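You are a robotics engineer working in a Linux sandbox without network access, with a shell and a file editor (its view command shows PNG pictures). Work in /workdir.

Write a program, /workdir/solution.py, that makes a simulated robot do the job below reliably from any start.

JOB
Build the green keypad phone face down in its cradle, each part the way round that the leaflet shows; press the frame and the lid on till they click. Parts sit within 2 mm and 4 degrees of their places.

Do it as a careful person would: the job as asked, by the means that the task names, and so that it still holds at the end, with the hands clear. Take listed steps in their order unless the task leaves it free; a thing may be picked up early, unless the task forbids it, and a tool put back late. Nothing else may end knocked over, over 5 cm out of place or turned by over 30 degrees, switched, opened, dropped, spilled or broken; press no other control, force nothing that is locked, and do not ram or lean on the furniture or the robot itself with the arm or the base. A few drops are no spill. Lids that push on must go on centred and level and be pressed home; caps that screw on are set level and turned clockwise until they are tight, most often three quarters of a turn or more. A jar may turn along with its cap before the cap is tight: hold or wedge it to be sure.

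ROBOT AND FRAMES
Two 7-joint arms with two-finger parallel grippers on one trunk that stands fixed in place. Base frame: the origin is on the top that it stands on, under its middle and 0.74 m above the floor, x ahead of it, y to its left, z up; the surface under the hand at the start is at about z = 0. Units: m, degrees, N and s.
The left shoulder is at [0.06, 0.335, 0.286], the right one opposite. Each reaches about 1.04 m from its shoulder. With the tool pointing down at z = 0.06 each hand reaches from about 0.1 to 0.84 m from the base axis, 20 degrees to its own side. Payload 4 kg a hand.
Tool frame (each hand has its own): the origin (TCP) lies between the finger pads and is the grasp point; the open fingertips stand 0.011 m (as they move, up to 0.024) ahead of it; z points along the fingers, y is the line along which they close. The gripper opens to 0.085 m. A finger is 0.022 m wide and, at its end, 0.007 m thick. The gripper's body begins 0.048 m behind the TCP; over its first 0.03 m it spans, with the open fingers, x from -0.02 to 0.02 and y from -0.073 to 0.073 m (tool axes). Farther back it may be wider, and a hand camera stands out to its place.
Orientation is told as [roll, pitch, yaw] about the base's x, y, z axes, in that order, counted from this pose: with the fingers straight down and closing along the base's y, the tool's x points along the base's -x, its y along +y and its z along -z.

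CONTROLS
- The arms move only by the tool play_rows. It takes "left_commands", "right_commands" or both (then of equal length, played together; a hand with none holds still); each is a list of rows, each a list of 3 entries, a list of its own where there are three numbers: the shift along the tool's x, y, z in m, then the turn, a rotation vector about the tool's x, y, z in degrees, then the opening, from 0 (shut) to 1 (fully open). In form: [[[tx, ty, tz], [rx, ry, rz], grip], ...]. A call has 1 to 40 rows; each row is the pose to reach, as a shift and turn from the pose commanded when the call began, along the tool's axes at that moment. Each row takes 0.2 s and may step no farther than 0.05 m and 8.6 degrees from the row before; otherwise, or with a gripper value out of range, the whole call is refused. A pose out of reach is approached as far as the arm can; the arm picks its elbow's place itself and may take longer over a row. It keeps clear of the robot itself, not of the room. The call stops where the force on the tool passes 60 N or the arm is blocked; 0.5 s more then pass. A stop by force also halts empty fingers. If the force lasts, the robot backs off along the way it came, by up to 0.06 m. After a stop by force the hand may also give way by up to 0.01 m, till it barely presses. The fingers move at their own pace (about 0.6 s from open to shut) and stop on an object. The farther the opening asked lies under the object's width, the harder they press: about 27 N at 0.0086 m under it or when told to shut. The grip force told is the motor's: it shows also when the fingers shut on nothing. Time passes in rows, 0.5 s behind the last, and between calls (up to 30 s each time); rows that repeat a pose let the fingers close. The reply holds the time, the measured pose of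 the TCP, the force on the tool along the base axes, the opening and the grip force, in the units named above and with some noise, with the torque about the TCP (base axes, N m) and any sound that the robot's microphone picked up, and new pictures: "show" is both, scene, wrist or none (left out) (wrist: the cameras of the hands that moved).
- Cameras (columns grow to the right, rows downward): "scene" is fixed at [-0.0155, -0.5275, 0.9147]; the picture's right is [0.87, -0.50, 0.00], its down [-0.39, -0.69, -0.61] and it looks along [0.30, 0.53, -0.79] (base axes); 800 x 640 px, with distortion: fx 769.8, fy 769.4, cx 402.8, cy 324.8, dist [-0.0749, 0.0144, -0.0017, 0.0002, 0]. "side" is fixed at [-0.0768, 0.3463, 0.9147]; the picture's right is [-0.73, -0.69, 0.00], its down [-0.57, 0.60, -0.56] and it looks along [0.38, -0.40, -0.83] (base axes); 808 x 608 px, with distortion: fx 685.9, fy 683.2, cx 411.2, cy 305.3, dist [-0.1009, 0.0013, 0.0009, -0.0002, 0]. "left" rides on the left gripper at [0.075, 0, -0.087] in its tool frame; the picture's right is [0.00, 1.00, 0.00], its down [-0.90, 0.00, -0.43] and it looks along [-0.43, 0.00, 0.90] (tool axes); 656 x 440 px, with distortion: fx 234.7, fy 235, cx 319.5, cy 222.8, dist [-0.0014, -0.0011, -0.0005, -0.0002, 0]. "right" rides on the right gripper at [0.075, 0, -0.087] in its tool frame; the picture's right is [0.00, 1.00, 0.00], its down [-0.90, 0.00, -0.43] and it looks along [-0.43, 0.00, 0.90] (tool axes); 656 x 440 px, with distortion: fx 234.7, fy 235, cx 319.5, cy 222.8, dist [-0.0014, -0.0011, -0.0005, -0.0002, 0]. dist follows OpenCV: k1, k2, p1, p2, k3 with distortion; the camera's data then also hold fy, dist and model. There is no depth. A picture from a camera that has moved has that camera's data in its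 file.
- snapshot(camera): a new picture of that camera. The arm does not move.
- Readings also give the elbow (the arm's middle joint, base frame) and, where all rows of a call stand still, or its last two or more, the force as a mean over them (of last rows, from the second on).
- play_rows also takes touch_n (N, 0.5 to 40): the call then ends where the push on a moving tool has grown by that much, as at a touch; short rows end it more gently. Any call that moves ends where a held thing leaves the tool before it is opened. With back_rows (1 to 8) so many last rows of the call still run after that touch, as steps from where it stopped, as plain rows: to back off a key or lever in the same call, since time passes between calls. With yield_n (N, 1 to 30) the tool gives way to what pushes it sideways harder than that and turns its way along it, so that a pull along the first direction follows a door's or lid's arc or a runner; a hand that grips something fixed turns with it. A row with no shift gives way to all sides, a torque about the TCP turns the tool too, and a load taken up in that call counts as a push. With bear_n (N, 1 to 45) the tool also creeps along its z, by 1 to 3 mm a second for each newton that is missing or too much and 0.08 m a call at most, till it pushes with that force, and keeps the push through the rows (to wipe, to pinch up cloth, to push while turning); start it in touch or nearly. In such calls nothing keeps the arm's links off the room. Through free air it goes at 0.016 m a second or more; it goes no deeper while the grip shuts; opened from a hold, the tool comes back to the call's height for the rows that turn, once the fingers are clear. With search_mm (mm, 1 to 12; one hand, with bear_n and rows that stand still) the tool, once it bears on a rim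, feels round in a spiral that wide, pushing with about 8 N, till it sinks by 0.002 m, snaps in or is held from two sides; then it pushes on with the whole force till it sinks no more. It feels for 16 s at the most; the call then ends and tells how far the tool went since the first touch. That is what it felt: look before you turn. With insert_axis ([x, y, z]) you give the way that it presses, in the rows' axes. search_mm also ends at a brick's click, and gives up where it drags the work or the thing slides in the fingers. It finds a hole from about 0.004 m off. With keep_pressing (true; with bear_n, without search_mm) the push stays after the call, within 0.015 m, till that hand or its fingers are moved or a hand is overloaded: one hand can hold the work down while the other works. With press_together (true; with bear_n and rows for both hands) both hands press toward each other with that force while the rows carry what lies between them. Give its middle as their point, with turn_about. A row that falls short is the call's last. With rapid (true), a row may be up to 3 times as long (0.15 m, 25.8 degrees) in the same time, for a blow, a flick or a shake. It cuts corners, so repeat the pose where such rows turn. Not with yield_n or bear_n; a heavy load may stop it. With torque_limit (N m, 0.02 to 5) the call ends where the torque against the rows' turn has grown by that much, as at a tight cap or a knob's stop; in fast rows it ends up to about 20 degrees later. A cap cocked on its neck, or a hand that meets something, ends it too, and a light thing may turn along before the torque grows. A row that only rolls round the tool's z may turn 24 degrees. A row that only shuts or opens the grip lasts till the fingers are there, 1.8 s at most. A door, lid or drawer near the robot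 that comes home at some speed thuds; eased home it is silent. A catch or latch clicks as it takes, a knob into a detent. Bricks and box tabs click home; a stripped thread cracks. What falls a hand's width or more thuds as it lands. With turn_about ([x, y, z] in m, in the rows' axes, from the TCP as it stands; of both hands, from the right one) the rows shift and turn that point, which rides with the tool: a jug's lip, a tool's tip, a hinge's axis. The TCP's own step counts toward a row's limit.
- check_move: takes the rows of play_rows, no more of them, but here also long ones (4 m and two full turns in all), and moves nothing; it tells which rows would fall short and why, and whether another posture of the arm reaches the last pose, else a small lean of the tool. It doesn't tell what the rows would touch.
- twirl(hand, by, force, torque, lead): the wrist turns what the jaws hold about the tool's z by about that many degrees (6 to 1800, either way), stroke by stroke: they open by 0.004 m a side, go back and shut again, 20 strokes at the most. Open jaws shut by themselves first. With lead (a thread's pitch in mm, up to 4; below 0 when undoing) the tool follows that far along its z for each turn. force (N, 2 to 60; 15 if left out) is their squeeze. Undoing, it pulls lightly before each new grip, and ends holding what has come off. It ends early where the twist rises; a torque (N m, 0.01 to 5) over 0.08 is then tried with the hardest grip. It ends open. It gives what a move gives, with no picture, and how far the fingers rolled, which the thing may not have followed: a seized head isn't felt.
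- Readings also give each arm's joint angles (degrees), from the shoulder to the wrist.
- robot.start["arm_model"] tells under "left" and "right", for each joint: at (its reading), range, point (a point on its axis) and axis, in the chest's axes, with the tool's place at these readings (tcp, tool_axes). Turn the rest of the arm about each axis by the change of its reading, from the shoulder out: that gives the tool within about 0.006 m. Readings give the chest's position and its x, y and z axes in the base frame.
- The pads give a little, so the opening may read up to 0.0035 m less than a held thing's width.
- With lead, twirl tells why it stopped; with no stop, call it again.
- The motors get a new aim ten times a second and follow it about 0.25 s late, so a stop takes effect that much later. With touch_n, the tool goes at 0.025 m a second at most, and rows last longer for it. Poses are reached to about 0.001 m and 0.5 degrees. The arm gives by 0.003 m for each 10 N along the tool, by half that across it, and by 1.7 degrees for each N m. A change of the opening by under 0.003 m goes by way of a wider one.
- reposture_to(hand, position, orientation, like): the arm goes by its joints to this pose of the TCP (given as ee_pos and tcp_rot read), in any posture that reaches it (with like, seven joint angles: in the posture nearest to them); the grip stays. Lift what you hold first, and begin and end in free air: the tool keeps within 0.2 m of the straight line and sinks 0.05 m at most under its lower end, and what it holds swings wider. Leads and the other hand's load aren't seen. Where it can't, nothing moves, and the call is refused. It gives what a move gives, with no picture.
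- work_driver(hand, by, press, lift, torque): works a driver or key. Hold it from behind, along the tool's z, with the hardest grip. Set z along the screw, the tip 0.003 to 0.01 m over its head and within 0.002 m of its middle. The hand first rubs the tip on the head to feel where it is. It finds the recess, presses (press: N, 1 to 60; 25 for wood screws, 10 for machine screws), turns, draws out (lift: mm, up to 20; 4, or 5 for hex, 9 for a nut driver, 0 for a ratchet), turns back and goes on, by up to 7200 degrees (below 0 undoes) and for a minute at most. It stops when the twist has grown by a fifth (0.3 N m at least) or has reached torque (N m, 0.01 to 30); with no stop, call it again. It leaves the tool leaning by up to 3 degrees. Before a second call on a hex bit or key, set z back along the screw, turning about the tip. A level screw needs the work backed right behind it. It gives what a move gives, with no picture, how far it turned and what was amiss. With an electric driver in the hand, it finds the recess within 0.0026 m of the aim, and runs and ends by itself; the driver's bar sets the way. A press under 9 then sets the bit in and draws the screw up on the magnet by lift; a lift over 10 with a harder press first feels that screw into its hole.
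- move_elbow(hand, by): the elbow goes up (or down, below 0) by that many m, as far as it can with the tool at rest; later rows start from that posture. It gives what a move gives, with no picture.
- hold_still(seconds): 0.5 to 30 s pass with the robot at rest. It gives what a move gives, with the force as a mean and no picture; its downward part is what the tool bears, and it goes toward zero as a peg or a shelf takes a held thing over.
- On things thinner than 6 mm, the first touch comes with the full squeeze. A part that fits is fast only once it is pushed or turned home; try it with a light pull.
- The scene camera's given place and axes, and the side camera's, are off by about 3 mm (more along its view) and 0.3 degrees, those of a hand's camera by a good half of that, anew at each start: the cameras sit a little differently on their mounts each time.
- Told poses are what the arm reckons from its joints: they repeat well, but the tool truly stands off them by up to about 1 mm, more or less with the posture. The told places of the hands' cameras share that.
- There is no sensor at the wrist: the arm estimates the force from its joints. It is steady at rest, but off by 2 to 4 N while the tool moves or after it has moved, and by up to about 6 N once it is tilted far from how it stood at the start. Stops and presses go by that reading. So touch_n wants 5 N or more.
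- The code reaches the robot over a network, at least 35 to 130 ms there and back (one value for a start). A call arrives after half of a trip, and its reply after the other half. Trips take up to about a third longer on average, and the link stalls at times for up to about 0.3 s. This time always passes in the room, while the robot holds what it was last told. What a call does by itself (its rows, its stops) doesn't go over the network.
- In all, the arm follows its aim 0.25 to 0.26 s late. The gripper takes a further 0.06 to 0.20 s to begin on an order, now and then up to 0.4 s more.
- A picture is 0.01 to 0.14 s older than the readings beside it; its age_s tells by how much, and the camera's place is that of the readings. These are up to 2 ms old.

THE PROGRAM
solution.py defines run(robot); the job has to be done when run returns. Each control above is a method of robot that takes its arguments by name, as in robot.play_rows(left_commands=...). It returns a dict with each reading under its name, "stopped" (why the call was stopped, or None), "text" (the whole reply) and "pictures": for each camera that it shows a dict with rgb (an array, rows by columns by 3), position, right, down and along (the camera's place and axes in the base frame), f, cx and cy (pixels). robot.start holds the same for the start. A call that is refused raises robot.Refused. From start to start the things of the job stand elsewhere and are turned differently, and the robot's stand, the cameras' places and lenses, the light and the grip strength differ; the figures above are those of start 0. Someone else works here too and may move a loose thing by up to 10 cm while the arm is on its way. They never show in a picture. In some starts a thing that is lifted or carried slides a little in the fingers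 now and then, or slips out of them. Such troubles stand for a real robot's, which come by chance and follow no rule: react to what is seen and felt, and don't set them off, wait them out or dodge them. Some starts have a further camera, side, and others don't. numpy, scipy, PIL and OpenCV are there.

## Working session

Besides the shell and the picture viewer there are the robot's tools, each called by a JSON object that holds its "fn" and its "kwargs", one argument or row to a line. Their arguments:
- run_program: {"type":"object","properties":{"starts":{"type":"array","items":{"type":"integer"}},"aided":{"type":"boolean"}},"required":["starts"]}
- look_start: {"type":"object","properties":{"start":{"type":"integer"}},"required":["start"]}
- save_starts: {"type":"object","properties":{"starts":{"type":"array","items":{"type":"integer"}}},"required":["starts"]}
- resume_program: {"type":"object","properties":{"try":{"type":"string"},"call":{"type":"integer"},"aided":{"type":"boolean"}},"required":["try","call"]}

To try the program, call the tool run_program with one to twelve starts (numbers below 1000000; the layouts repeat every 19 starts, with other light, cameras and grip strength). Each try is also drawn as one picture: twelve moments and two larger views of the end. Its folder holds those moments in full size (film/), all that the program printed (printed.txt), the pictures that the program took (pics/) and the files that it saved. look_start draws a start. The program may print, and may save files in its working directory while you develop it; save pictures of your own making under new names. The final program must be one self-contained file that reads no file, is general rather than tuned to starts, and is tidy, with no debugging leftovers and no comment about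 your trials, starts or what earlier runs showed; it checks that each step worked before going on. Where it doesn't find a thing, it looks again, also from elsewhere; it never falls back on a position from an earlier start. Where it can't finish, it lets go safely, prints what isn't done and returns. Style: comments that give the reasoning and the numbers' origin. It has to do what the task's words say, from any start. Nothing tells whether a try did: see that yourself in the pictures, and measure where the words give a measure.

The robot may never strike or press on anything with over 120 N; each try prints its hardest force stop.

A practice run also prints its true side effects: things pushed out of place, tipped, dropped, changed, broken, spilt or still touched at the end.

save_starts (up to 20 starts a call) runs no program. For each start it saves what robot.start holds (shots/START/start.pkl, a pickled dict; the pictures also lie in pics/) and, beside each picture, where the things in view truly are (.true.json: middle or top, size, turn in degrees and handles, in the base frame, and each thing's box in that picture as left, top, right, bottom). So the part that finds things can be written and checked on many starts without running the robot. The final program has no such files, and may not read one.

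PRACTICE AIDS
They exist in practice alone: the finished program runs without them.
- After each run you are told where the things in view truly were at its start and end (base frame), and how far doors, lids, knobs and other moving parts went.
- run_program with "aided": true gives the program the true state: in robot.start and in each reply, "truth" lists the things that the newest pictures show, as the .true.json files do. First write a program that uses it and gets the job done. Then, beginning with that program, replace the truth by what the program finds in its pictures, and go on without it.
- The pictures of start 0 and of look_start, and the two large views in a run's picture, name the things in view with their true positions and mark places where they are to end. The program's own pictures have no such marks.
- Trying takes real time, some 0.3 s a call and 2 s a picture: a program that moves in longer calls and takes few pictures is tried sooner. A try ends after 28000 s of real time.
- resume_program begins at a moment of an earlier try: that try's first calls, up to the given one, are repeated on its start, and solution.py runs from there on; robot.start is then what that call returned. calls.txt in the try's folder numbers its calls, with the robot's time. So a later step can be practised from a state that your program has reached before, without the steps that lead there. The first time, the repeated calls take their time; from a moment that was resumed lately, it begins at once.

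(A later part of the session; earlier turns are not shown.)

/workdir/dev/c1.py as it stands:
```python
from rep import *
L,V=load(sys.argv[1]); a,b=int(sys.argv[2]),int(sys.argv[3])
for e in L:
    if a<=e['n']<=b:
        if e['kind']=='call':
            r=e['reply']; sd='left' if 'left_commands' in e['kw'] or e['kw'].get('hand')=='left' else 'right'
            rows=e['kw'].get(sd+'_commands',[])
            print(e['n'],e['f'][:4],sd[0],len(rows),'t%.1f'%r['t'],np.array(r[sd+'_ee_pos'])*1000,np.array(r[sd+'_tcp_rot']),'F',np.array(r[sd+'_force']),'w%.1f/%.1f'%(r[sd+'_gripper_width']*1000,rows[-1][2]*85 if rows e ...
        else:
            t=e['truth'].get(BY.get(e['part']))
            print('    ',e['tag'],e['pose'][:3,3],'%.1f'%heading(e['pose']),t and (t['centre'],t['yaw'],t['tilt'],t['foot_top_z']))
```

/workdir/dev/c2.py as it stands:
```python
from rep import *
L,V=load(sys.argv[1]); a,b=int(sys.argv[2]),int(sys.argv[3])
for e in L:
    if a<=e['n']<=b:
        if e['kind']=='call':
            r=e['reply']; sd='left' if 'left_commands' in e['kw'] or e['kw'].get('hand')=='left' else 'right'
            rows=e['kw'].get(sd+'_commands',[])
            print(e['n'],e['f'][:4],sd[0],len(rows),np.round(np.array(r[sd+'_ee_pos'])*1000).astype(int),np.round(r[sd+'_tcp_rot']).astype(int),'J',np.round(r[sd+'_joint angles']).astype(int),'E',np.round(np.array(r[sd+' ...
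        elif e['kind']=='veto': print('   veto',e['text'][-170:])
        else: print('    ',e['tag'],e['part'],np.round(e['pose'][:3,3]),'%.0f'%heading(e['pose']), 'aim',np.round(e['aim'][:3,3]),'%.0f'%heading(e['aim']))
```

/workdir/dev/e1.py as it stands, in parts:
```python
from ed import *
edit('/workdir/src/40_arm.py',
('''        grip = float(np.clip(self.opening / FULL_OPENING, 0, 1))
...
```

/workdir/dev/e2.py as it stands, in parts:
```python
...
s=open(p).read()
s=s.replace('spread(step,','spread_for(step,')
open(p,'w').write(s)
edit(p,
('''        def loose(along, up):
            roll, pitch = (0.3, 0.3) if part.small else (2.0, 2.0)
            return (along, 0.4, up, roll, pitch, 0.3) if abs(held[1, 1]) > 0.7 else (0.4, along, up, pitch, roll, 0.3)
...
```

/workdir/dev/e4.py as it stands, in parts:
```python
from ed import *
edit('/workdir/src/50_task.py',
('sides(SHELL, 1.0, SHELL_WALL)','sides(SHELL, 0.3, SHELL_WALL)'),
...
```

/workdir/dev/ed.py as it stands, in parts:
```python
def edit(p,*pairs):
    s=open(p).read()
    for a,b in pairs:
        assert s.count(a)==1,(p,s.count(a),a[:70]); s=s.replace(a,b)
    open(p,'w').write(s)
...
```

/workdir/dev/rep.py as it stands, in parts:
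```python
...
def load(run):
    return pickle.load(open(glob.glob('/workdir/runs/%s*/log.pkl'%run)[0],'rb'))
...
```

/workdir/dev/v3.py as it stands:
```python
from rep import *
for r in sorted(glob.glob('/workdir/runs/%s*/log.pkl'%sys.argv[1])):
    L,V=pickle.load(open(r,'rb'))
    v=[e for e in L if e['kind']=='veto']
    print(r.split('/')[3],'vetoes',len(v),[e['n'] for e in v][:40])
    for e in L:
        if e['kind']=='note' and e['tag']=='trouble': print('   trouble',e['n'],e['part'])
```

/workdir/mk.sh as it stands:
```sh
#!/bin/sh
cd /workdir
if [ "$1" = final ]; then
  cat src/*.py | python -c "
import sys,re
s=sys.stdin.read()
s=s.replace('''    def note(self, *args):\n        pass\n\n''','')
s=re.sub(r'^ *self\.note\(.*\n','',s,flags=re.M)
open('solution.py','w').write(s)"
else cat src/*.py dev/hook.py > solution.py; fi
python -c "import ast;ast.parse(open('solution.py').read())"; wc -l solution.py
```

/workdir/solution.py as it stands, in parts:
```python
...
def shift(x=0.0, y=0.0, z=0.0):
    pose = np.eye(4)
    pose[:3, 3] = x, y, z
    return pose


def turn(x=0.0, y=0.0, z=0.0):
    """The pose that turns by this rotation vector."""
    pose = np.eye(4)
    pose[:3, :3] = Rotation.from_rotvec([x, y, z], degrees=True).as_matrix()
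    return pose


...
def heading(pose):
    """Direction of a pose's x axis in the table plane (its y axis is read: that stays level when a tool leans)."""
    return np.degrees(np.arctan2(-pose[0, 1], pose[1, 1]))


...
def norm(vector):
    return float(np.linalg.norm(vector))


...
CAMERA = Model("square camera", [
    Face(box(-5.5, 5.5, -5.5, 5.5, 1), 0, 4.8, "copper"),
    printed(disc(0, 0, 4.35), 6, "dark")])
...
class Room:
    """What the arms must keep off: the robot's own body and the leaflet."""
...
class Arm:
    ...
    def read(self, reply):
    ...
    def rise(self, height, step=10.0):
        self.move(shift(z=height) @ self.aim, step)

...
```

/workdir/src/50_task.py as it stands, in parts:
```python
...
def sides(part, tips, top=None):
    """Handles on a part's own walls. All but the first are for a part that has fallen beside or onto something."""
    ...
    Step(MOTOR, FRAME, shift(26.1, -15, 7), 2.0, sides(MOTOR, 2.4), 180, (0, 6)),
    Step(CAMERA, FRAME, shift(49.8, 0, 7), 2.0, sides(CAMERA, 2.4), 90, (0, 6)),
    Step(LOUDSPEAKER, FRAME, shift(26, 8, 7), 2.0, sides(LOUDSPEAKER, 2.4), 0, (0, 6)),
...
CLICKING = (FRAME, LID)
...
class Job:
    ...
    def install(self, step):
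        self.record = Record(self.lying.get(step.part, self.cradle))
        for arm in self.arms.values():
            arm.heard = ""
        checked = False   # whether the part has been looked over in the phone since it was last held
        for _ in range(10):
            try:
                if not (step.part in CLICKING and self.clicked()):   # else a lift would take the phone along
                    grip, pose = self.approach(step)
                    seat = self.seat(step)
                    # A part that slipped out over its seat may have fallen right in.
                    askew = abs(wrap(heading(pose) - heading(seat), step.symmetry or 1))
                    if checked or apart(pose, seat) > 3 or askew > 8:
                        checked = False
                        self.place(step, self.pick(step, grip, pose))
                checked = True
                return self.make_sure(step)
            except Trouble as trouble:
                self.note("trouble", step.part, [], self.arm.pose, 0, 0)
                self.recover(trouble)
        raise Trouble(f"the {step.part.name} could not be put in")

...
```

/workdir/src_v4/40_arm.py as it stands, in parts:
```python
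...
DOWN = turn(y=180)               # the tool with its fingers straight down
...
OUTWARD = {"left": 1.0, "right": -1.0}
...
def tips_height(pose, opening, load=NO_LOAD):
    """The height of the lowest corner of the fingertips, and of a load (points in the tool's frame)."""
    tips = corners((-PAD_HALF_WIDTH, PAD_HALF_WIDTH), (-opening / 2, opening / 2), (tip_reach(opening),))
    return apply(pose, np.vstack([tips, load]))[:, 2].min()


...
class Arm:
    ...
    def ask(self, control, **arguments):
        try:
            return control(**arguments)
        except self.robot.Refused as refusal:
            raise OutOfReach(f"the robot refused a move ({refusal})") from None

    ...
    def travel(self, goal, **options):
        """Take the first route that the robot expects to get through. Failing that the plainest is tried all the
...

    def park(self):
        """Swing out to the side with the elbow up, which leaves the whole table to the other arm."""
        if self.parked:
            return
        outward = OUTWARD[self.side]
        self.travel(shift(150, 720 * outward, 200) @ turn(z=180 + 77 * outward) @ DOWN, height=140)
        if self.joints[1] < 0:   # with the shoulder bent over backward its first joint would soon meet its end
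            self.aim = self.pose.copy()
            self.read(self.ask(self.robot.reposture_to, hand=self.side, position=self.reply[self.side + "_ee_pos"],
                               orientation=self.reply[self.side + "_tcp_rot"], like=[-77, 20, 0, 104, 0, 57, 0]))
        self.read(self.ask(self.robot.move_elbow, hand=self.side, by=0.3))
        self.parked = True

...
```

```bash
cd /workdir; cat dev/r1.py; python dev/r1.py 2>&1 | tail -40
```

```text
from rep import *
import json
class FakeArm(Arm):
    def __init__(s,side,room):
        s.side=side; s.room=room; o=OUTWARD[side]; s.aim=shift(150,720*o,200)@turn(z=180+77*o)@DOWN; s.joints=[0]*7; s.width=s.opening=85
def route(room,*a): return next(room.routes(*a),([shift(z=99)@DOWN],-99))
def things(k):
    T={}
    for f in glob.glob('/workdir/shots/%d/pics/*.true.json'%k):
        for t in json.load(open(f))['things']: T[t['name']]=t
    return T
CR={0:(350,-20),1:(350,80),2:(350,80),4:(300,-70),5:(350,-20),7:(350,30),12:(350,-120),18:(300,-70),16:(300,30),9:(350,-70)}
def job(k):
    T=things(k); j=Job.__new__(Job); j.room=Room(); j.arms={s:FakeArm(s,j.room) for s in OUTWARD}; j.arm=j.arms['left']
    j.record=Record(np.eye(4)); j.built={CRADLE:np.eye(4)}; j.furniture=[]
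    lf=T.get('keypad phone leaflet'); 
    c=CR.get(k)
    if c is None:
        x=300 if lf is not None and lf['centre'][0]<0.58 and k not in(12,) else 350
        y=(T['front shell']['centre'][1]+T['earpiece']['centre'][1])*500-30; c=(x,round((y-30)/50)*50+30)
    j.cradle=shift(*c,12)
    if lf: a=np.radians(lf['yaw']+90); j.room.leaflet_foot=(lf['centre'][0]*1000-96/np.cos(a)+np.tan(a)*lf['centre'][1]*1000,-np.tan(a))
    else: j.room.leaflet_foot=(c[0]+160,0)
    j.lying={m:tp(T[n]) for n,m in MODELS.items() if n in T}
    for m in (FRAME,LID):
        if m in j.lying: j.lying[m][2,3]=T[BY[m.name]]['centre'][2]*1000-m.height/2
    return j,T
if __name__=='__main__':
  for k in range(19):
    j,T=job(k); out=[]
    for st in STEPS:
        if st.part not in j.lying: out.append('?'); continue
        pose=j.lying[st.part]; goal=j.cradle@(shift(z=4.5) if st.base is FRAME else np.eye(4))@st.seat
        g=j.plan(st,pose,goal)
        if g is None: out.append('NONE'); continue
        tool=pose@turn(z=g.turned)@g.hold; over=shift(z=LOOK_HEIGHT)@tool
        sd=g.arm.side; m=route(j.room,sd,g.arm.aim,over,0,85)[1]
        ld=apply(np.linalg.inv(g.hold),st.part.rim); w=g.handle.width; st0=shift(z=38-tips_height(tool,w,ld))@tool
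        rt,m2=route(j.room,sd,st0,shift(z=20)@goal@g.hold,posture(sd,st0,20)[2],w,ld); assert min(tips_height(p,w,ld) for p in rt)>29
        lean=np.degrees(np.arccos(min(1,-tool[2,2])))
        out.append('%s%s%s%s'%(g.arm.side[0],'/%d'%lean if lean>1 else '','h%d'%g.handle.cost if g.handle.cost else '','T' if abs(wrap(heading(pose)+g.turned-heading(goal)))>100 and st.symmetry==180 else '')+('(%d,%d)'%(m,m2) if min(m,m2)<8 else '')); del j.lying[st.part]; j.arm=g.arm
    print(k,j.cradle[:2,3],' '.join(out))
0 [350.0 -20.0] l l l r r r l l l l r
1 [350.0 80.0] l l r rh6(1,25) r r r r r r l
2 [350.0 80.0] l l r r r r l l l l l
3 [350.0 80.0] l l r r r r l l l l l
4 [300.0 -70.0] r l l r r r lh3 l l l l
5 [350.0 -20.0] l l l r r r l l l l lh16
6 [350.0 80.0] l l r rh6 r l l l l l l
7 [350.0 30.0] l l r r r r l l l l r
8 [350.0 30.0] l l l r r r l l l l l
9 [350.0 -70.0] l l l l l l lh3(7,32) l/4h15 l l r
10 [300.0 80.0] l l r r r r/4h24 l l l l l
11 [350.0 80.0] r r r r r r r r r r l
12 [350.0 -120.0] l l/20h15T l r r r/24h16(5,5) r/34 l/4h15 l l r
13 [350.0 30.0] l l r r r r/9 l l l l l
14 [350.0 80.0] r r r r r l l l l l l
15 [350.0 -120.0] l l l l l r/20 r/15 r/9 l l l
16 [300.0 30.0] l l r r r r l l l l r
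17 [350.0 80.0] r r r r/10h6 r r l l l l l
18 [300.0 -70.0] l l r r r l l l l l r
```

```bash
cd /workdir; ./mk.sh
```

```text
1710 solution.py
```

{"fn": "run_program", "kwargs": {
  "starts": [414,433,452,411,430,408]
}}

```text
start 414: the program ran to its end; ended at 650 s after 592 calls; force stops 0; side effects: none; picture: runs/039_start414/film.png
truly, at the start (base frame, m): front shell middle [0.353, 0.148, 0.019], turned -86.0 degrees; rubber keypad middle [0.228, 0.14, 0.017], turned -86.0 degrees; small display middle [0.234, 0.046, 0.017], turned -86.0 degrees; earpiece middle [0.246, -0.319, 0.017], turned -105.0 degrees; logic board middle [0.359, 0.054, 0.017], turned -86.0 degrees; round loudspeaker middle [0.29, -0.331, 0.018], turned -105.0 degrees; square camera middle [0.275, -0.385, 0.018], turned -105.0 degrees; vibration motor middle [0.232, -0.373, 0.018], turned -105.0 degrees; slim battery middle [0.282, -0.264, 0.018], turned -105.0 degrees; middle frame middle [0.168, -0.447, 0.006], turned 58.0 degrees; battery lid middle [0.219, -0.137, 0.004], turned -1.0 degrees; keypad phone leaflet middle [0.598, -0.125, 0.133], turned -90.0 degrees; rear parts board middle [0.344, -0.341, 0.008], turned -105.0 degrees; front parts board middle [0.311, 0.098, 0.008], turned -86.0 degrees
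truly, at the end (base frame, m): front shell middle [0.35, -0.12, 0.016], turned -90.0 degrees; rubber keypad middle [0.321, -0.121, 0.015], turned -90.0 degrees; small display middle [0.372, -0.121, 0.015], turned -90.0 degrees; earpiece middle [0.405, -0.121, 0.015], turned -90.0 degrees; logic board middle [0.351, -0.12, 0.019], turned -90.0 degrees; round loudspeaker middle [0.376, -0.112, 0.026], turned -104.0 degrees; square camera middle [0.401, -0.121, 0.027], turned -90.0 degrees; vibration motor middle [0.376, -0.136, 0.026], turned -90.0 degrees; slim battery middle [0.328, -0.12, 0.027], turned -90.0 degrees; middle frame middle [0.35, -0.12, 0.022], turned -90.0 degrees; battery lid middle [0.35, -0.12, 0.028], turned -90.0 degrees; keypad phone leaflet middle [0.598, -0.125, 0.133], turned -90.0 degrees; black rubber pad middle [0.14, -0.815, 0.018], turned -90.0 degrees; pink phone body middle [0.24, -0.815, 0.019], turned -90.0 degrees; phone parts board middle [0.24, -0.815, 0.008], turned -90.0 degrees; rear parts board middle [0.344, -0.341, 0.008], turned -105.0 degrees
Trying again: the right hand did not get to its pose (the arm fell short).
The phone is built; the frame and the lid have clicked.
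calls 592 t 650.0 MB 308

start 433: the program ran to its end; ended at 725 s after 617 calls; force stops 0; side effects: none; picture: runs/039_start433/film.png
truly, at the start (base frame, m): front shell middle [0.353, 0.148, 0.019], turned -86.0 degrees; rubber keypad middle [0.228, 0.14, 0.017], turned -86.0 degrees; small display middle [0.234, 0.046, 0.017], turned -86.0 degrees; earpiece middle [0.246, -0.319, 0.017], turned -105.0 degrees; logic board middle [0.359, 0.054, 0.017], turned -86.0 degrees; round loudspeaker middle [0.29, -0.331, 0.018], turned -105.0 degrees; square camera middle [0.275, -0.385, 0.018], turned -105.0 degrees; vibration motor middle [0.232, -0.373, 0.018], turned -105.0 degrees; slim battery middle [0.281, -0.264, 0.018], turned -105.0 degrees; middle frame middle [0.168, -0.447, 0.006], turned 58.0 degrees; battery lid middle [0.219, -0.137, 0.004], turned -1.0 degrees; rear parts board middle [0.344, -0.341, 0.008], turned -105.0 degrees; keypad phone leaflet middle [0.598, -0.125, 0.133], turned -90.0 degrees; front parts board middle [0.311, 0.098, 0.008], turned -86.0 degrees
truly, at the end (base frame, m): front shell middle [0.35, -0.12, 0.016], turned -90.0 degrees; rubber keypad middle [0.32, -0.12, 0.015], turned -90.0 degrees; small display middle [0.372, -0.121, 0.015], turned -90.0 degrees; earpiece middle [0.405, -0.121, 0.015], turned -90.0 degrees; logic board middle [0.35, -0.121, 0.019], turned -90.0 degrees; round loudspeaker middle [0.376, -0.112, 0.026], turned -105.0 degrees; square camera middle [0.401, -0.121, 0.027], turned -90.0 degrees; vibration motor middle [0.376, -0.136, 0.026], turned -90.0 degrees; slim battery middle [0.328, -0.121, 0.027], turned -90.0 degrees; middle frame middle [0.35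, -0.12, 0.022], turned -90.0 degrees; battery lid middle [0.35, -0.12, 0.028], turned -90.0 degrees; keypad phone leaflet middle [0.598, -0.125, 0.133], turned -90.0 degrees; black rubber pad middle [0.14, -0.815, 0.018], turned -90.0 degrees; pink phone body middle [0.24, -0.815, 0.019], turned -90.0 degrees; phone parts board middle [0.24, -0.815, 0.008], turned -90.0 degrees; rear parts board middle [0.344, -0.341, 0.008], turned -105.0 degrees
Trying again: the part has slipped out of the fingers.
The phone is built; the frame and the lid have clicked.
calls 617 t 725.1 MB 310

start 452: the program ran to its end; ended at 729 s after 614 calls; force stops 0; side effects: none; picture: runs/039_start452/film.png
truly, at the start (base frame, m): front shell middle [0.353, 0.148, 0.019], turned -86.0 degrees; rubber keypad middle [0.228, 0.14, 0.017], turned -86.0 degrees; small display middle [0.234, 0.046, 0.017], turned -86.0 degrees; earpiece middle [0.246, -0.319, 0.017], turned -105.0 degrees; logic board middle [0.359, 0.054, 0.017], turned -86.0 degrees; round loudspeaker middle [0.29, -0.331, 0.018], turned -105.0 degrees; square camera middle [0.275, -0.385, 0.018], turned -105.0 degrees; vibration motor middle [0.232, -0.373, 0.018], turned -105.0 degrees; slim battery middle [0.281, -0.264, 0.018], turned -105.0 degrees; middle frame middle [0.168, -0.447, 0.006], turned 58.0 degrees; battery lid middle [0.219, -0.137, 0.004], turned -1.0 degrees; keypad phone leaflet middle [0.598, -0.125, 0.133], turned -90.0 degrees; rear parts board middle [0.344, -0.341, 0.008], turned -105.0 degrees; front parts board middle [0.311, 0.098, 0.008], turned -86.0 degrees; red scrap tray middle [0.31, 0.345, 0.011], turned -90.0 degrees
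truly, at the end (base frame, m): front shell middle [0.35, -0.12, 0.016], turned -90.0 degrees; rubber keypad middle [0.321, -0.121, 0.015], turned -90.0 degrees; small display middle [0.372, -0.121, 0.015], turned -90.0 degrees; earpiece middle [0.405, -0.121, 0.015], turned -90.0 degrees; logic board middle [0.351, -0.121, 0.019], turned -90.0 degrees; round loudspeaker middle [0.376, -0.113, 0.026], turned -105.0 degrees; square camera middle [0.4, -0.121, 0.027], turned -91.0 degrees; vibration motor middle [0.376, -0.135, 0.026], turned -90.0 degrees; slim battery middle [0.328, -0.121, 0.027], turned -90.0 degrees; middle frame middle [0.35, -0.12, 0.022], turned -90.0 degrees; battery lid middle [0.35, -0.12, 0.028], turned -90.0 degrees; keypad phone leaflet middle [0.598, -0.125, 0.133], turned -90.0 degrees; black rubber pad middle [0.14, -0.815, 0.018], turned -90.0 degrees; pink phone body middle [0.24, -0.815, 0.019], turned -90.0 degrees; phone parts board middle [0.24, -0.815, 0.008], turned -90.0 degrees; rear parts board middle [0.344, -0.341, 0.008], turned -105.0 degrees
Trying again: the right hand did not get to its pose (the arm fell short).
The phone is built; the frame and the lid have clicked.
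calls 614 t 728.8 MB 309

start 411: the program ran to its end; ended at 852 s after 673 calls; force stops 0; side effects: none; picture: runs/039_start411/film.png
truly, at the start (base frame, m): front shell middle [0.267, 0.133, 0.019], turned -77.0 degrees; rubber keypad middle [0.145, 0.105, 0.017], turned -77.0 degrees; small display middle [0.165, 0.014, 0.017], turned -77.0 degrees; earpiece middle [0.166, -0.309, 0.017], turned -97.0 degrees; logic board middle [0.287, 0.041, 0.017], turned -77.0 degrees; round loudspeaker middle [0.211, -0.314, 0.018], turned -97.0 degrees; square camera middle [0.205, -0.37, 0.018], turned -97.0 degrees; vibration motor middle [0.16, -0.365, 0.018], turned -97.0 degrees; slim battery middle [0.193, -0.25, 0.018], turned -97.0 degrees; middle frame middle [0.123, -0.454, 0.01], turned -40.0 degrees; battery lid middle [0.284, -0.457, 0.009], turned -154.0 degrees; keypad phone leaflet middle [0.55, -0.222, 0.133], turned -99.0 degrees; front parts board middle [0.233, 0.077, 0.008], turned -77.0 degrees; rear parts board middle [0.266, -0.316, 0.008], turned -97.0 degrees
truly, at the end (base frame, m): front shell middle [0.35, -0.12, 0.016], turned -90.0 degrees; rubber keypad middle [0.321, -0.12, 0.015], turned -90.0 degrees; small display middle [0.372, -0.12, 0.015], turned -90.0 degrees; earpiece middle [0.405, -0.12, 0.015], turned 90.0 degrees; logic board middle [0.351, -0.119, 0.019], turned -90.0 degrees; round loudspeaker middle [0.376, -0.112, 0.026], turned -97.0 degrees; square camera middle [0.4, -0.12, 0.027], turned -90.0 degrees; vibration motor middle [0.376, -0.135, 0.026], turned -90.0 degrees; slim battery middle [0.328, -0.12, 0.027], turned -90.0 degrees; middle frame middle [0.35, -0.12, 0.022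], turned -90.0 degrees; battery lid middle [0.35, -0.12, 0.028], turned -90.0 degrees; rear parts board middle [0.266, -0.316, 0.008], turned -97.0 degrees; front parts board middle [0.233, 0.077, 0.008], turned -77.0 degrees; camera rest middle [0.3, 0.64, 0.008], turned -90.0 degrees; keypad phone leaflet middle [0.55, -0.222, 0.133], turned -99.0 degrees; orange phone cover middle [0.35, 0.5, 0.031], turned -90.0 degrees
Trying again: the fingers closed to 1.2 mm on the square camera.
The phone is built; the frame and the lid have clicked.
calls 673 t 852.2 MB 309

start 430: the program ran to its end; ended at 733 s after 621 calls; force stops 0; side effects: none; picture: runs/039_start430/film.png
truly, at the start (base frame, m): front shell middle [0.267, 0.133, 0.019], turned -77.0 degrees; rubber keypad middle [0.145, 0.105, 0.017], turned -77.0 degrees; small display middle [0.165, 0.014, 0.017], turned -77.0 degrees; earpiece middle [0.166, -0.309, 0.017], turned -97.0 degrees; logic board middle [0.287, 0.041, 0.017], turned -77.0 degrees; round loudspeaker middle [0.211, -0.314, 0.018], turned -97.0 degrees; square camera middle [0.205, -0.37, 0.018], turned -97.0 degrees; vibration motor middle [0.16, -0.365, 0.018], turned -97.0 degrees; slim battery middle [0.193, -0.25, 0.018], turned -97.0 degrees; middle frame middle [0.123, -0.454, 0.01], turned -40.0 degrees; battery lid middle [0.284, -0.457, 0.009], turned -154.0 degrees; keypad phone leaflet middle [0.55, -0.222, 0.133], turned -99.0 degrees; white phone screen middle [0.34, -0.815, 0.016], turned -90.0 degrees; front parts board middle [0.233, 0.077, 0.008], turned -77.0 degrees; rear parts board middle [0.266, -0.316, 0.008], turned -97.0 degrees; pink phone body middle [0.24, -0.815, 0.019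], turned -90.0 degrees
truly, at the end (base frame, m): front shell middle [0.35, -0.12, 0.016], turned -90.0 degrees; rubber keypad middle [0.32, -0.12, 0.015], turned -90.0 degrees; small display middle [0.371, -0.12, 0.015], turned -90.0 degrees; earpiece middle [0.405, -0.12, 0.015], turned 88.0 degrees; logic board middle [0.35, -0.12, 0.019], turned -90.0 degrees; round loudspeaker middle [0.376, -0.112, 0.026], turned -95.0 degrees; square camera middle [0.4, -0.12, 0.027], turned -90.0 degrees; vibration motor middle [0.376, -0.135, 0.026], turned -90.0 degrees; slim battery middle [0.328, -0.12, 0.027], turned -90.0 degrees; middle frame middle [0.35, -0.12, 0.022], turned -90.0 degrees; battery lid middle [0.35, -0.12, 0.028], turned -90.0 degrees; rear parts board middle [0.266, -0.316, 0.008], turned -97.0 degrees; front parts board middle [0.233, 0.077, 0.008], turned -77.0 degrees; camera rest middle [0.3, 0.64, 0.008], turned -90.0 degrees; keypad phone leaflet middle [0.55, -0.222, 0.133], turned -99.0 degrees; orange phone cover middle [0.35, 0.5, 0.031], turned -90.0 degrees
The phone is built; the frame and the lid have clicked.
calls 621 t 732.7 MB 308

start 408: the program ran to its end; ended at 614 s after 580 calls; force stops 0; side effects: none; picture: runs/039_start408/film.png
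truly, at the start (base frame, m): front shell middle [0.398, 0.185, 0.019], turned -94.0 degrees; rubber keypad middle [0.273, 0.195, 0.017], turned -94.0 degrees; small display middle [0.266, 0.101, 0.017], turned -94.0 degrees; earpiece middle [0.212, -0.303, 0.017], turned -89.0 degrees; logic board middle [0.391, 0.092, 0.017], turned -94.0 degrees; round loudspeaker middle [0.257, -0.302, 0.018], turned -89.0 degrees; square camera middle [0.258, -0.358, 0.018], turned -89.0 degrees; vibration motor middle [0.213, -0.359, 0.018], turned -89.0 degrees; slim battery middle [0.231, -0.24, 0.018], turned -89.0 degrees; middle frame middle [0.356, -0.249, 0.014], turned -89.0 degrees; battery lid middle [0.349, -0.386, 0.012], turned -178.0 degrees; keypad phone leaflet middle [0.598, -0.068, 0.133], turned -89.0 degrees; front parts board middle [0.35, 0.142, 0.008], turned -94.0 degrees; rear parts board middle [0.312, -0.297, 0.008], turned -89.0 degrees; red scrap tray middle [0.31, 0.395, 0.011], turned -90.0 degrees; white phone screen middle [0.34, -0.765, 0.016], turned -90.0 degrees
truly, at the end (base frame, m): front shell middle [0.35, -0.07, 0.016], turned -90.0 degrees; rubber keypad middle [0.32, -0.07, 0.015], turned -90.0 degrees; small display middle [0.372, -0.071, 0.015], turned -90.0 degrees; earpiece middle [0.405, -0.07, 0.015], turned -90.0 degrees; logic board middle [0.35, -0.071, 0.019], turned -90.0 degrees; round loudspeaker middle [0.376, -0.062, 0.026], turned -89.0 degrees; square camera middle [0.4, -0.07, 0.027], turned -90.0 degrees; vibration motor middle [0.376, -0.086, 0.026], turned -90.0 degrees; slim battery middle [0.329, -0.071, 0.027], turned -90.0 degrees; middle frame middle [0.35, -0.07, 0.022], turned -90.0 degrees;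 battery lid middle [0.35, -0.07, 0.028], turned -90.0 degrees; camera rest middle [0.3, 0.69, 0.008], turned -90.0 degrees; front parts board middle [0.35, 0.142, 0.008], turned -94.0 degrees; rear parts board middle [0.312, -0.297, 0.008], turned -89.0 degrees; keypad phone leaflet middle [0.598, -0.068, 0.133], turned -89.0 degrees; orange phone cover middle [0.35, 0.55, 0.031], turned -90.0 degrees
The phone is built; the frame and the lid have clicked.
calls 580 t 614.1 MB 308
```

```bash
cd /workdir; python dev/v3.py 039; cat > dev/w3.py <<'E'
from rep import *
import subprocess
for run in sys.argv[1:]:
    L,V=load(run)
    for e in L:
        if e['kind']=='note' and e['tag']=='trouble':
            print('==',run,e['n'],e['part']); sys.stdout.flush()
            subprocess.run('python /workdir/dev/c2.py %s %d %d | cut -c1-200'%(run,e['n']-9,e['n']+3),shell=True)
            print([l[:260] for c in L if c['kind']=='call' and c['n']==e['n'] for l in c['reply']['text'].split('\n') if 'reach' in l])
E
python dev/w3.py 039_start414 039_start452; python dev/rep.py 039_start411 camera
```

```text
039_start408 vetoes 0 []
039_start411 vetoes 0 []
   trouble 420 square camera
039_start414 vetoes 13 [304, 318, 319, 320, 321, 322, 323, 324, 325, 326, 327, 328, 329]
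   trouble 331 vibration motor
039_start430 vetoes 0 []
039_start433 vetoes 0 []
   trouble 158 display
039_start452 vetoes 16 [331, 332, 333, 334, 335, 336, 337, 338, 339, 340, 341, 342, 458, 459, 460, 461]
   trouble 344 vibration motor
== 039_start414 331 vibration motor
   veto 16, 17, 18, 19, 20, 21, 22, 23, 24 (row 12: joint 7 at its end (1 is at the shoulder); short by 0.001 m and 7.0 degrees; another posture of the arm reaches the last pose)
   veto 18, 19, 20, 21, 22, 23, 24, 25, 26 (row 12: joint 7 at its end (1 is at the shoulder); short by 0.001 m and 7.0 degrees; another posture of the arm reaches the last pose)
   veto  21, 22, 23, 24, 25, 26, 27, 28 (row 19: joint 6, 7 at its end (1 is at the shoulder); short by 0.006 m and 4.0 degrees; another posture of the arm reaches the last pose)
   veto , 23, 24, 25, 26, 27, 28, 29, 30 (row 18: joint 6, 7 at its end (1 is at the shoulder); short by 0.01 m and 6.0 degrees; another posture of the arm reaches the last pose)
   veto  31, 32, 33, 34, 35, 36, 37, 38 (row 22: joint 6, 7 at its end (1 is at the shoulder); short by 0.002 m and 9.0 degrees; another posture of the arm reaches the last pose)
   veto  15, 16, 17, 18, 19, 20, 21, 22 (row 12: joint 6, 7 at its end (1 is at the shoulder); short by 0.002 m and 9.0 degrees; another posture of the arm reaches the last pose)
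   veto 20, 21, 22, 23, 24, 25, 26, 27 (row 14: joint 6, 7 at its end (1 is at the shoulder); short by 0.003 m and 16.0 degrees; another posture of the arm reaches the last pose)
   veto 22, 23, 24, 25, 26, 27, 28, 29 (row 14: joint 6, 7 at its end (1 is at the shoulder); short by 0.003 m and 16.0 degrees; another posture of the arm reaches the last pose)
330 play r 18 [ 317 -230   72] [  0  10 -73] J [ -24  105 -128  135 -107 -117  176] E [ 427 -508  182]  
331 play r 2 [ 317 -229   72] [  0  10 -73] J [ -24  105 -128  135 -107 -117  175] E [ 427 -508  182]  
     trouble vibration motor [317.0 -229.0 72.0] -73 aim [317.0 -229.0 72.0] -73
332 play r 2 [ 317 -229   72] [  0  10 -73] J [ -24  105 -128  135 -107 -117  175] E [ 427 -508  182]  
333 play r 1 [ 317 -229   72] [  0  10 -73] J [ -24  105 -128  135 -107 -117  175] E [ 427 -508  182]  
[]
== 039_start452 344 vibration motor
   veto 16, 17, 18, 19, 20, 21, 22, 23, 24 (row 12: joint 7 at its end (1 is at the shoulder); short by 0.001 m and 7.0 degrees; another posture of the arm reaches the last pose)
   veto 18, 19, 20, 21, 22, 23, 24, 25, 26 (row 12: joint 7 at its end (1 is at the shoulder); short by 0.001 m and 7.0 degrees; another posture of the arm reaches the last pose)
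   veto  21, 22, 23, 24, 25, 26, 27, 28 (row 19: joint 6, 7 at its end (1 is at the shoulder); short by 0.008 m and 5.0 degrees; another posture of the arm reaches the last pose)
   veto  23, 24, 25, 26, 27, 28, 29, 30 (row 18: joint 6, 7 at its end (1 is at the shoulder); short by 0.011 m and 7.0 degrees; another posture of the arm reaches the last pose)
   veto  31, 32, 33, 34, 35, 36, 37, 38 (row 22: joint 6, 7 at its end (1 is at the shoulder); short by 0.002 m and 9.0 degrees; another posture of the arm reaches the last pose)
   veto  15, 16, 17, 18, 19, 20, 21, 22 (row 12: joint 6, 7 at its end (1 is at the shoulder); short by 0.002 m and 9.0 degrees; another posture of the arm reaches the last pose)
   veto 9, 20, 21, 22, 23, 24, 25, 26, 27 (row 14: joint 7 at its end (1 is at the shoulder); short by 0.002 m and 16.0 degrees; another posture of the arm reaches the last pose)
   veto 1, 22, 23, 24, 25, 26, 27, 28, 29 (row 14: joint 7 at its end (1 is at the shoulder); short by 0.002 m and 16.0 degrees; another posture of the arm reaches the last pose)
343 play r 18 [ 317 -231   72] [  0  10 -73] J [ -24  105 -129  135 -106 -117  175] E [ 425 -511  180]  
344 play r 2 [ 317 -231   72] [  0  10 -73] J [ -24  105 -128  135 -107 -117  175] E [ 426 -511  181]  
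     trouble vibration motor [317.0 -231.0 72.0] -73 aim [317.0 -231.0 72.0] -73
345 play r 2 [ 317 -231   72] [  0  10 -73] J [ -24  105 -128  135 -107 -117  175] E [ 426 -511  181]  
346 play r 1 [ 317 -231   72] [  0  10 -73] J [ -24  105 -128  135 -107 -117  175] E [ 426 -511  181]  
[]
== 039_start411
33 l survey  camera 0.13 0.00 [205.0 -368.8 15.0 0.0 0.0 -15.0]
407 l measure camera 0.18 0.92 [204.1 -370.1 16.0 0.1 -0.1 -7.0]
411 l last    camera 0.00 0.88 [204.4 -371.1 16.2 0.2 -0.1 -7.0]
413 l ground  camera -8.43 0.00 [204.4 -371.1 16.2 0.2 -0.1 -7.0]
420 l closed  camera 1.20 0.10 [204.5 -370.1 14.8 0.2 -0.1 -6.7]
420 l trouble camera 0.00 0.00 [204.8 -376.1 45.9 116.8 -131.8 5.0]
430 l measure camera 0.20 0.92 [207.3 -370.8 16.1 0.2 -0.0 -6.6]
442 r last    camera 0.00 0.86 [206.4 -369.9 16.0 0.2 0.0 -6.5]
444 r ground  camera -8.29 0.00 [206.4 -369.9 16.0 0.2 0.0 -6.5]
448 r closed  camera 10.90 23.10 [206.8 -369.9 14.7 0.2 0.1 -6.5]
450 r held    camera 0.00 0.66 [207.1 -370.3 38.1 0.1 0.0 -6.9] in tool [-10.1 -0.2 25.9]
453 r held    camera 0.00 0.27 [389.5 -123.0 35.1 -0.0 0.2 -0.3] in tool [-0.0 -3.1 29.6]
455 r held    camera 0.00 0.87 [400.6 -120.1 28.4 -0.0 0.3 -0.3] in tool [-10.2 -0.0 25.9]
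460 r over    camera 0.00 0.00 [399.9 -120.4 26.8 -0.0 0.3 -0.4] seat [-0.0 -0.6 3.0 0.2 0.2 -0.3]
461 r down    camera 0.59 -0.00 [399.9 -120.4 24.4 -0.0 0.3 -0.4] seat [-0.0 -0.6 0.6 0.2 0.2 -0.3]
469 r seated  camera 0.00 1.00 [399.7 -119.9 23.6 -0.3 -0.1 -0.7] seat [0.1 0.1 -0.3 -0.1 -0.2 -0.6]
473 r touch   camera -0.38 -0.32 [400.2 -119.3 53.7 0.8 179.8 -0.5]
479 r seated  camera 0.00 0.98 [399.5 -119.6 24.4 -0.1 -0.3 -0.1] seat [0.1 0.1 0.3 -0.0 -0.2 0.2]
```

```bash
cd /workdir; python dev/c2.py 039_start414 300 345 | grep -v "veto\|cradle\|base" | cut -c1-130; python dev/c1.py 039_start411 412 421 | cut -c1-150
```

```text
300 play r 1 [ 350 -120   57] [   1   25 -180] J [ 25  38 -38 139 -82 -43  32] E [ 291 -228  622]  
302 play r 2 [349 -69  57] [   1   25 -180] J [ 32  39 -38 131 -91 -45  38] E [ 289 -198  614]  
     seated middle frame [351.0 -120.0 17.0] -0 aim [349.0 -70.0 58.0] -180
306 play r 8 [ 339 -120   58] [   0    0 -180] J [  -2   46  -57  122 -124  -45   88] E [ 356 -347  584]  
307 play r 1 [ 340 -120   53] [   0    0 -180] J [  -1   46  -56  122 -122  -45   87] E [ 359 -343  582]  
308 play r 12 [ 339 -119   47] [   0    0 -180] J [   0   46  -55  123 -121  -44   86] E [ 361 -340  579] stopped in row 9 (right 
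     touch middle frame [339.0 -119.0 47.0] -180 aim [339.0 -119.0 47.0] -180
309 play r 8 [ 340 -119   46] [   0    0 -180] J [   0   46  -55  123 -121  -44   86] E [ 361 -339  579]  
310 play r 3 [ 340 -119   51] [   0    0 -180] J [  -1   46  -56  122 -122  -44   86] E [ 359 -342  581]  
311 play r 2 [ 339 -119   50] [   0    0 -180] J [  -1   46  -56  122 -122  -44   86] E [ 360 -342  581]  
312 play r 2 [ 340 -120   56] [   0    0 -180] J [  -1   46  -56  122 -123  -45   87] E [ 357 -345  584]  
313 play r 2 [ 340 -120   56] [   0    0 -180] J [  -1   46  -56  122 -123  -45   87] E [ 357 -345  584]  
314 play r 1 [ 340 -120   56] [   0    0 -180] J [  -1   46  -56  122 -123  -45   87] E [ 357 -345  584]  
316 play r 2 [ 285 -120   56] [  0   0 180] J [   4   42  -56  130 -121  -40   76] E [ 337 -320  603]  
     seated middle frame [351.0 -120.0 16.0] -0 aim [285.0 -119.0 57.0] -180
330 play r 18 [ 317 -230   72] [  0  10 -73] J [ -24  105 -128  135 -107 -117  176] E [ 427 -508  182]  
331 play r 2 [ 317 -229   72] [  0  10 -73] J [ -24  105 -128  135 -107 -117  175] E [ 427 -508  182]  
     trouble vibration motor [317.0 -229.0 72.0] -73 aim [317.0 -229.0 72.0] -73
332 play r 2 [ 317 -229   72] [  0  10 -73] J [ -24  105 -128  135 -107 -117  175] E [ 427 -508  182]  
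333 play r 1 [ 317 -229   72] [  0  10 -73] J [ -24  105 -128  135 -107 -117  175] E [ 427 -508  182]  
335 play r 18 [ 337 -565  180] [  0   4 177] J [ -88   73 -113  114 -113  -99  144] E [  60 -731  415]  
336 play r 10 [ 149 -721  200] [  0   0 103] J [-122   67 -105  103 -116  -98  116] E [-154 -650  456]  
337 move r 0 [ 150 -720  199] [  0   0 103] J [ -89   20  -16  104 -173  -57  174] E [  56 -474  681]  
339 play l 18 [390  97 200] [   0    0 -103] J [  39   19    5  104   -2   57 -110] E [172 246 683]  
340 play l 18 [331  31 119] [  0   0 130] J [ 28  30 -27 110  19  45 -17] E [247 237 651]  
341 play l 18 [ 264 -294   78] [ 0  9 68] J [ 53  61 -40  62  33  61  24] E [286  43 494]  
342 play l 1 [ 248 -332   78] [ 0 10 68] J [ 57  64 -39  54  32  64  24] E [270  17 474]  
343 play l 2 [ 249 -333   79] [ 0 10 68] J [ 57  64 -39  53  32  64  25] E [270  17 474]  
344 play l 2 [ 248 -333   78] [ 0 10 67] J [ 57  64 -40  54  32  63  25] E [272  18 473]  
412 play l 1 t520.6 [203.5 -376.4 51.5] [-0.1 5.0 83.0] F [2.8 -0.4 0.2] w19.5/19.0 0.1  
413 play l 16 t524.7 [204.0 -376.3 32.9] [-0.1 5.0 83.0] F [1.8 0.9 0.4] w19.5/19.0 0.1 stopped in row 16 (left hand): the force on the tool changed 
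     ground [204.4 -371.1 16.2] -7.0 None
414 play l 5 t526.3 [203.5 -375.3 42.4] [-0.1 5.0 83.0] F [1.1 -0.2 0.6] w19.5/19.0 0.1  
415 play l 4 t527.8 [203.4 -375.3 42.5] [-0.1 5.0 83.0] F [1.4 -0.9 1.0] w19.5/19.0 0.0  
416 play l 4 t529.2 [204.0 -374.5 42.2] [-0.1 5.0 83.0] F [1.2 -1.1 0.2] w19.5/19.0 0.1  
417 play l 4 t530.7 [203.9 -374.9 42.0] [-0.1 5.0 83.0] F [1.1 -1.1 0.0] w19.5/19.0 0.1  
418 play l 2 t531.9 [203.9 -374.9 43.0] [-0.1 5.1 83.0] F [1.0 -1.3 -0.6] w12.4/12.2 0.1  
419 play l 2 t533.2 [203.5 -375.3 43.8] [-0.1 5.1 83.0] F [0.1 -1.1 1.9] w9.9/8.0 9.5  
420 play l 2 t535.0 [204.8 -376.1 45.9] [0.1 5.0 83.1] F [0.6 -0.9 4.7] w1.2/4.5 0.1  
     closed [204.5 -370.1 14.8] -6.7 None
     trouble [204.8 -376.1 45.9] 83.1 None
421 play l 2 t536.4 [205.0 -376.0 46.0] [0.1 4.8 83.0] F [0.3 -0.8 0.0] w8.1/7.2 0.3  
```

```bash
cd /workdir; cat > dev/x_flip.py <<'E'

def run(robot):
    room=Room(); arm=Arm(robot,'right',room)
    def show(t): print(t,np.round(arm.pose[:3,3]),np.round(heading(arm.pose)),np.round(arm.joints),np.round(np.array(arm.reply['right_elbow'])*1000),arm.reply['t'],arm.reply.get('stopped'))
    show('start')
    arm.rise(150,30); show('risen')
    for pos,rot,like in (([0.15,-0.72,0.2],[0,0,103],[-77,20,0,104,0,57,0]),):
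        try:
            arm.read(robot.reposture_to(hand='right',position=pos,orientation=rot,like=like)); show('reposture'); print(arm.reply['text'][:300]); return
        except robot.Refused as r: print('refused',r)
E
cat src/*.py dev/x_flip.py > solution.py
```

```text
(no output)
```

{"fn": "resume_program", "kwargs": {
  "try": "039_start414",
  "call": 316
}}

```text
start 414: the program ran to its end; ended at 357 s after 2 calls; force stops 0; side effects: none; picture: runs/040_start414/film.png
truly, at the start (base frame, m): front shell middle [0.353, 0.148, 0.019], turned -86.0 degrees; rubber keypad middle [0.228, 0.14, 0.017], turned -86.0 degrees; small display middle [0.234, 0.046, 0.017], turned -86.0 degrees; earpiece middle [0.246, -0.319, 0.017], turned -105.0 degrees; logic board middle [0.359, 0.054, 0.017], turned -86.0 degrees; round loudspeaker middle [0.29, -0.331, 0.018], turned -105.0 degrees; square camera middle [0.275, -0.385, 0.018], turned -105.0 degrees; vibration motor middle [0.232, -0.373, 0.018], turned -105.0 degrees; slim battery middle [0.282, -0.264, 0.018], turned -105.0 degrees; middle frame middle [0.168, -0.447, 0.006], turned 58.0 degrees; battery lid middle [0.219, -0.137, 0.004], turned -1.0 degrees; keypad phone leaflet middle [0.598, -0.125, 0.133], turned -90.0 degrees; rear parts board middle [0.344, -0.341, 0.008], turned -105.0 degrees; front parts board middle [0.311, 0.098, 0.008], turned -86.0 degrees
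truly, at the end (base frame, m): front shell middle [0.35, -0.12, 0.016], turned -90.0 degrees; rubber keypad middle [0.321, -0.12, 0.015], turned -90.0 degrees; small display middle [0.372, -0.12, 0.015], turned -90.0 degrees; earpiece middle [0.405, -0.12, 0.015], turned -90.0 degrees; logic board middle [0.351, -0.12, 0.019], turned -90.0 degrees; round loudspeaker middle [0.29, -0.331, 0.018], turned -105.0 degrees; square camera middle [0.275, -0.385, 0.018], turned -105.0 degrees; vibration motor middle [0.232, -0.373, 0.018], turned -105.0 degrees; slim battery middle [0.282, -0.264, 0.018], turned -105.0 degrees; middle frame middle [0.35, -0.12, 0.022], turned -90.0 degrees; battery lid middle [0.219, -0.137, 0.004], turned -1.0 degrees; black rubber pad middle [0.14, -0.815, 0.018], turned -90.0 degrees; pink phone body middle [0.24, -0.815, 0.019], turned -90.0 degrees; phone parts board middle [0.24, -0.815, 0.008], turned -90.0 degrees; white phone screen middle [0.34, -0.815, 0.016], turned -90.0 degrees; press base middle [0.315, -1.02, 0.035], turned -90.0 degrees
start [ 285. -120.   56.] 180.0 [   4.   42.  -56.  130. -121.  -40.   76.] [ 337. -320.  603.] 345.3 None
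risen [ 284. -120.  206.] 180.0 [ -17.   29.  -83.  118. -147.  -63.   98.] [ 248. -399.  656.] 346.9 None
reposture [ 150. -720.  200.] 103.0 [-77.  19.   0. 104.  -0.  56.   1.] [  86. -466.  683.] 356.7 None
t: 356.7
left_ee_pos: [0.1499, 0.7201, 0.2]
left_tcp_rot: [0.1, 0.0, -102.9]
left_force: [-1.2, 1.3, -0.8]
left_moment: [-0.33, -0.15, 0.03]
left_gripper_width: 0.0851
left_finger_force: 0.1
left_joint angles: [-58.8, 19.8, 24.4, 105.0, -9.7, 57.2, 10.2]
left_elbow: [0.13, 0.4571, 0.6809]
right_ee_p
```

```bash
cd /workdir/dev; cat > e5.py <<'E'
from ed import *
edit('/workdir/src/40_arm.py',
('''        outward = OUTWARD[self.side]
        self.travel(shift(150, 720 * outward, 200) @ turn(z=180 + 77 * outward) @ DOWN, height=140)
        if self.joints[1] < 0:   # with the shoulder bent over backward its first joint would soon meet its end
            self.aim = self.pose.copy()
            self.read(self.ask(self.robot.reposture_to, hand=self.side, position=self.reply[self.side + "_ee_pos"],
                               orientation=self.reply[self.side + "_tcp_rot"], like=[-77, 20, 0, 104, 0, 57, 0]))
''','''        place, yaw = np.array([150, 720 * OUTWARD[self.side], 200]), -103 * OUTWARD[self.side]
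        try:
            self.travel(shift(*place) @ turn(z=yaw) @ DOWN, height=140)
        except OutOfReach:
            if tips_height(self.pose, self.width) < 100:   # too low to go on by the joints, where the tool may sink
                raise
        if self.contorted() or norm(self.pose[:3, 3] - place) > 5:
            self.read(self.ask(self.robot.reposture_to, hand=self.side, position=(place / 1000).tolist(),
                               orientation=[0, 0, yaw], like=[-77, 20, 0, 104, 0, 57, 0]))
            self.aim = self.pose.copy()
'''),
('''    def park(self):''','''    def contorted(self):
        """Whether shoulder or wrist is bent over backward; the joints beside them would then soon meet their ends."""
        return self.joints[1] < 0 or self.joints[5] < 0

    def park(self):'''))
edit('/workdir/src/50_task.py',
('sides(CAMERA, 2.4)','sides(CAMERA, 1.9)'),
('''            try:
                if not (step.part in CLICKING''','''            try:
                if self.arm.contorted():
                    self.arm.park()
                if not (step.part in CLICKING'''))
E
python e5.py; cd ..; cat > dev/x_flip.py <<'E'

def run(robot):
    room=Room(); arm=Arm(robot,'right',room)
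    rd=arm.read
    def show(t): print(t,np.round(arm.pose[:3,3]),np.round(heading(arm.pose)),np.round(arm.joints),np.round(np.array(arm.reply['right_elbow'])*1000),arm.reply['t'],arm.reply.get('stopped'))
    def read(r): rd(r); show('')
    arm.read=read
    show('start'); arm.park()
E
cat src/*.py dev/x_flip.py > solution.py; grep -n "def c2\|J \[" /dev/null; python - <<'E'
import sys; sys.path.insert(0,'/workdir/dev')
from rep import *
# how often is joint 2 or 6 negative at the start of a step, in the logged runs?
for r in sorted(glob.glob('/workdir/runs/03[5789]*/log.pkl')):
    L,V=pickle.load(open(r,'rb')); o=[]
    for e in L:
        if e['kind']=='call' and e['n']>35:
            for s in('left','right'):
                if s+'_commands' in e['kw']:
                    j=e['reply'][s+'_joint angles']
                    if j[1]<0 or j[5]<0: o.append((e['n'],s[0],round(j[1]),round(j[5])))
    if o: print(r.split('/')[3],len(o),o[0],o[-1])
E
```

```text
035_start221 12 (332, 'r', 36, -9) (345, 'r', 36, -8)
035_start319 5 (299, 'r', 28, -4) (307, 'r', 34, -2)
038_start1003 13 (384, 'r', 35, -8) (398, 'r', 35, -7)
039_start414 61 (287, 'r', 35, -33) (443, 'r', 40, -70)
039_start430 8 (308, 'r', 36, -8) (316, 'r', 31, 0)
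039_start433 7 (327, 'r', 28, -4) (341, 'r', 30, -2)
039_start452 68 (300, 'r', 30, -21) (464, 'r', 39, -69)
```

{"fn": "resume_program", "kwargs": {
  "try": "039_start414",
  "call": 316
}}

```text
start 414: the program ran to its end; ended at 365 s after 5 calls; force stops 0; side effects: none; picture: runs/041_start414/film.png
truly, at the start (base frame, m): front shell middle [0.353, 0.148, 0.019], turned -86.0 degrees; rubber keypad middle [0.228, 0.14, 0.017], turned -86.0 degrees; small display middle [0.234, 0.046, 0.017], turned -86.0 degrees; earpiece middle [0.246, -0.319, 0.017], turned -105.0 degrees; logic board middle [0.359, 0.054, 0.017], turned -86.0 degrees; round loudspeaker middle [0.29, -0.331, 0.018], turned -105.0 degrees; square camera middle [0.275, -0.385, 0.018], turned -105.0 degrees; vibration motor middle [0.232, -0.373, 0.018], turned -105.0 degrees; slim battery middle [0.282, -0.264, 0.018], turned -105.0 degrees; middle frame middle [0.168, -0.447, 0.006], turned 58.0 degrees; battery lid middle [0.219, -0.137, 0.004], turned -1.0 degrees; keypad phone leaflet middle [0.598, -0.125, 0.133], turned -90.0 degrees; rear parts board middle [0.344, -0.341, 0.008], turned -105.0 degrees; front parts board middle [0.311, 0.098, 0.008], turned -86.0 degrees
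truly, at the end (base frame, m): front shell middle [0.35, -0.12, 0.016], turned -90.0 degrees; round loudspeaker middle [0.29, -0.331, 0.018], turned -105.0 degrees; square camera middle [0.275, -0.385, 0.018], turned -105.0 degrees; vibration motor middle [0.232, -0.373, 0.018], turned -105.0 degrees; slim battery middle [0.282, -0.264, 0.018], turned -105.0 degrees; middle frame middle [0.35, -0.12, 0.022], turned -90.0 degrees; battery lid middle [0.219, -0.137, 0.004], turned -1.0 degrees; black rubber pad middle [0.14, -0.815, 0.018], turned -90.0 degrees; pink phone body middle [0.24, -0.815, 0.019], turned -90.0 degrees; phone parts board middle [0.24, -0.815, 0.008], turned -90.0 degrees; camera rest middle [0.3, 0.64, 0.008], turned -90.0 degrees; white phone screen middle [0.34, -0.815, 0.016], turned -90.0 degrees; orange phone cover middle [0.35, 0.5, 0.031], turned -90.0 degrees; camera bracket middle [0.397, 0.5, 0.024], turned -90.0 degrees; new twin camera middle [0.397, 0.5, 0.022], turned -90.0 degrees; press base middle [0.315, -1.02, 0.035], turned -90.0 degrees
start [ 285. -120.   56.] 180.0 [   4.   42.  -56.  130. -121.  -40.   76.] [ 337. -320.  603.] 345.3 None
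 [ 358. -543.  183.] 130.0 [ -84.   36.  -73.  110. -141.  -64.  125.] [  77. -573.  629.] 349.7 None
 [ 150. -719.  201.] 103.0 [-122.   38.  -71.  103. -142.  -68.  142.] [ -83. -539.  622.] 351.9 None
 [ 150. -721.  200.] 103.0 [-76.  19.   2. 104.  -1.  57.   1.] [  90. -467.  683.] 363.6 None
 [ 150. -721.  200.] 103.0 [-76.  19.   2. 104.  -1.  57.   1.] [  89. -467.  683.] 364.5 None
```

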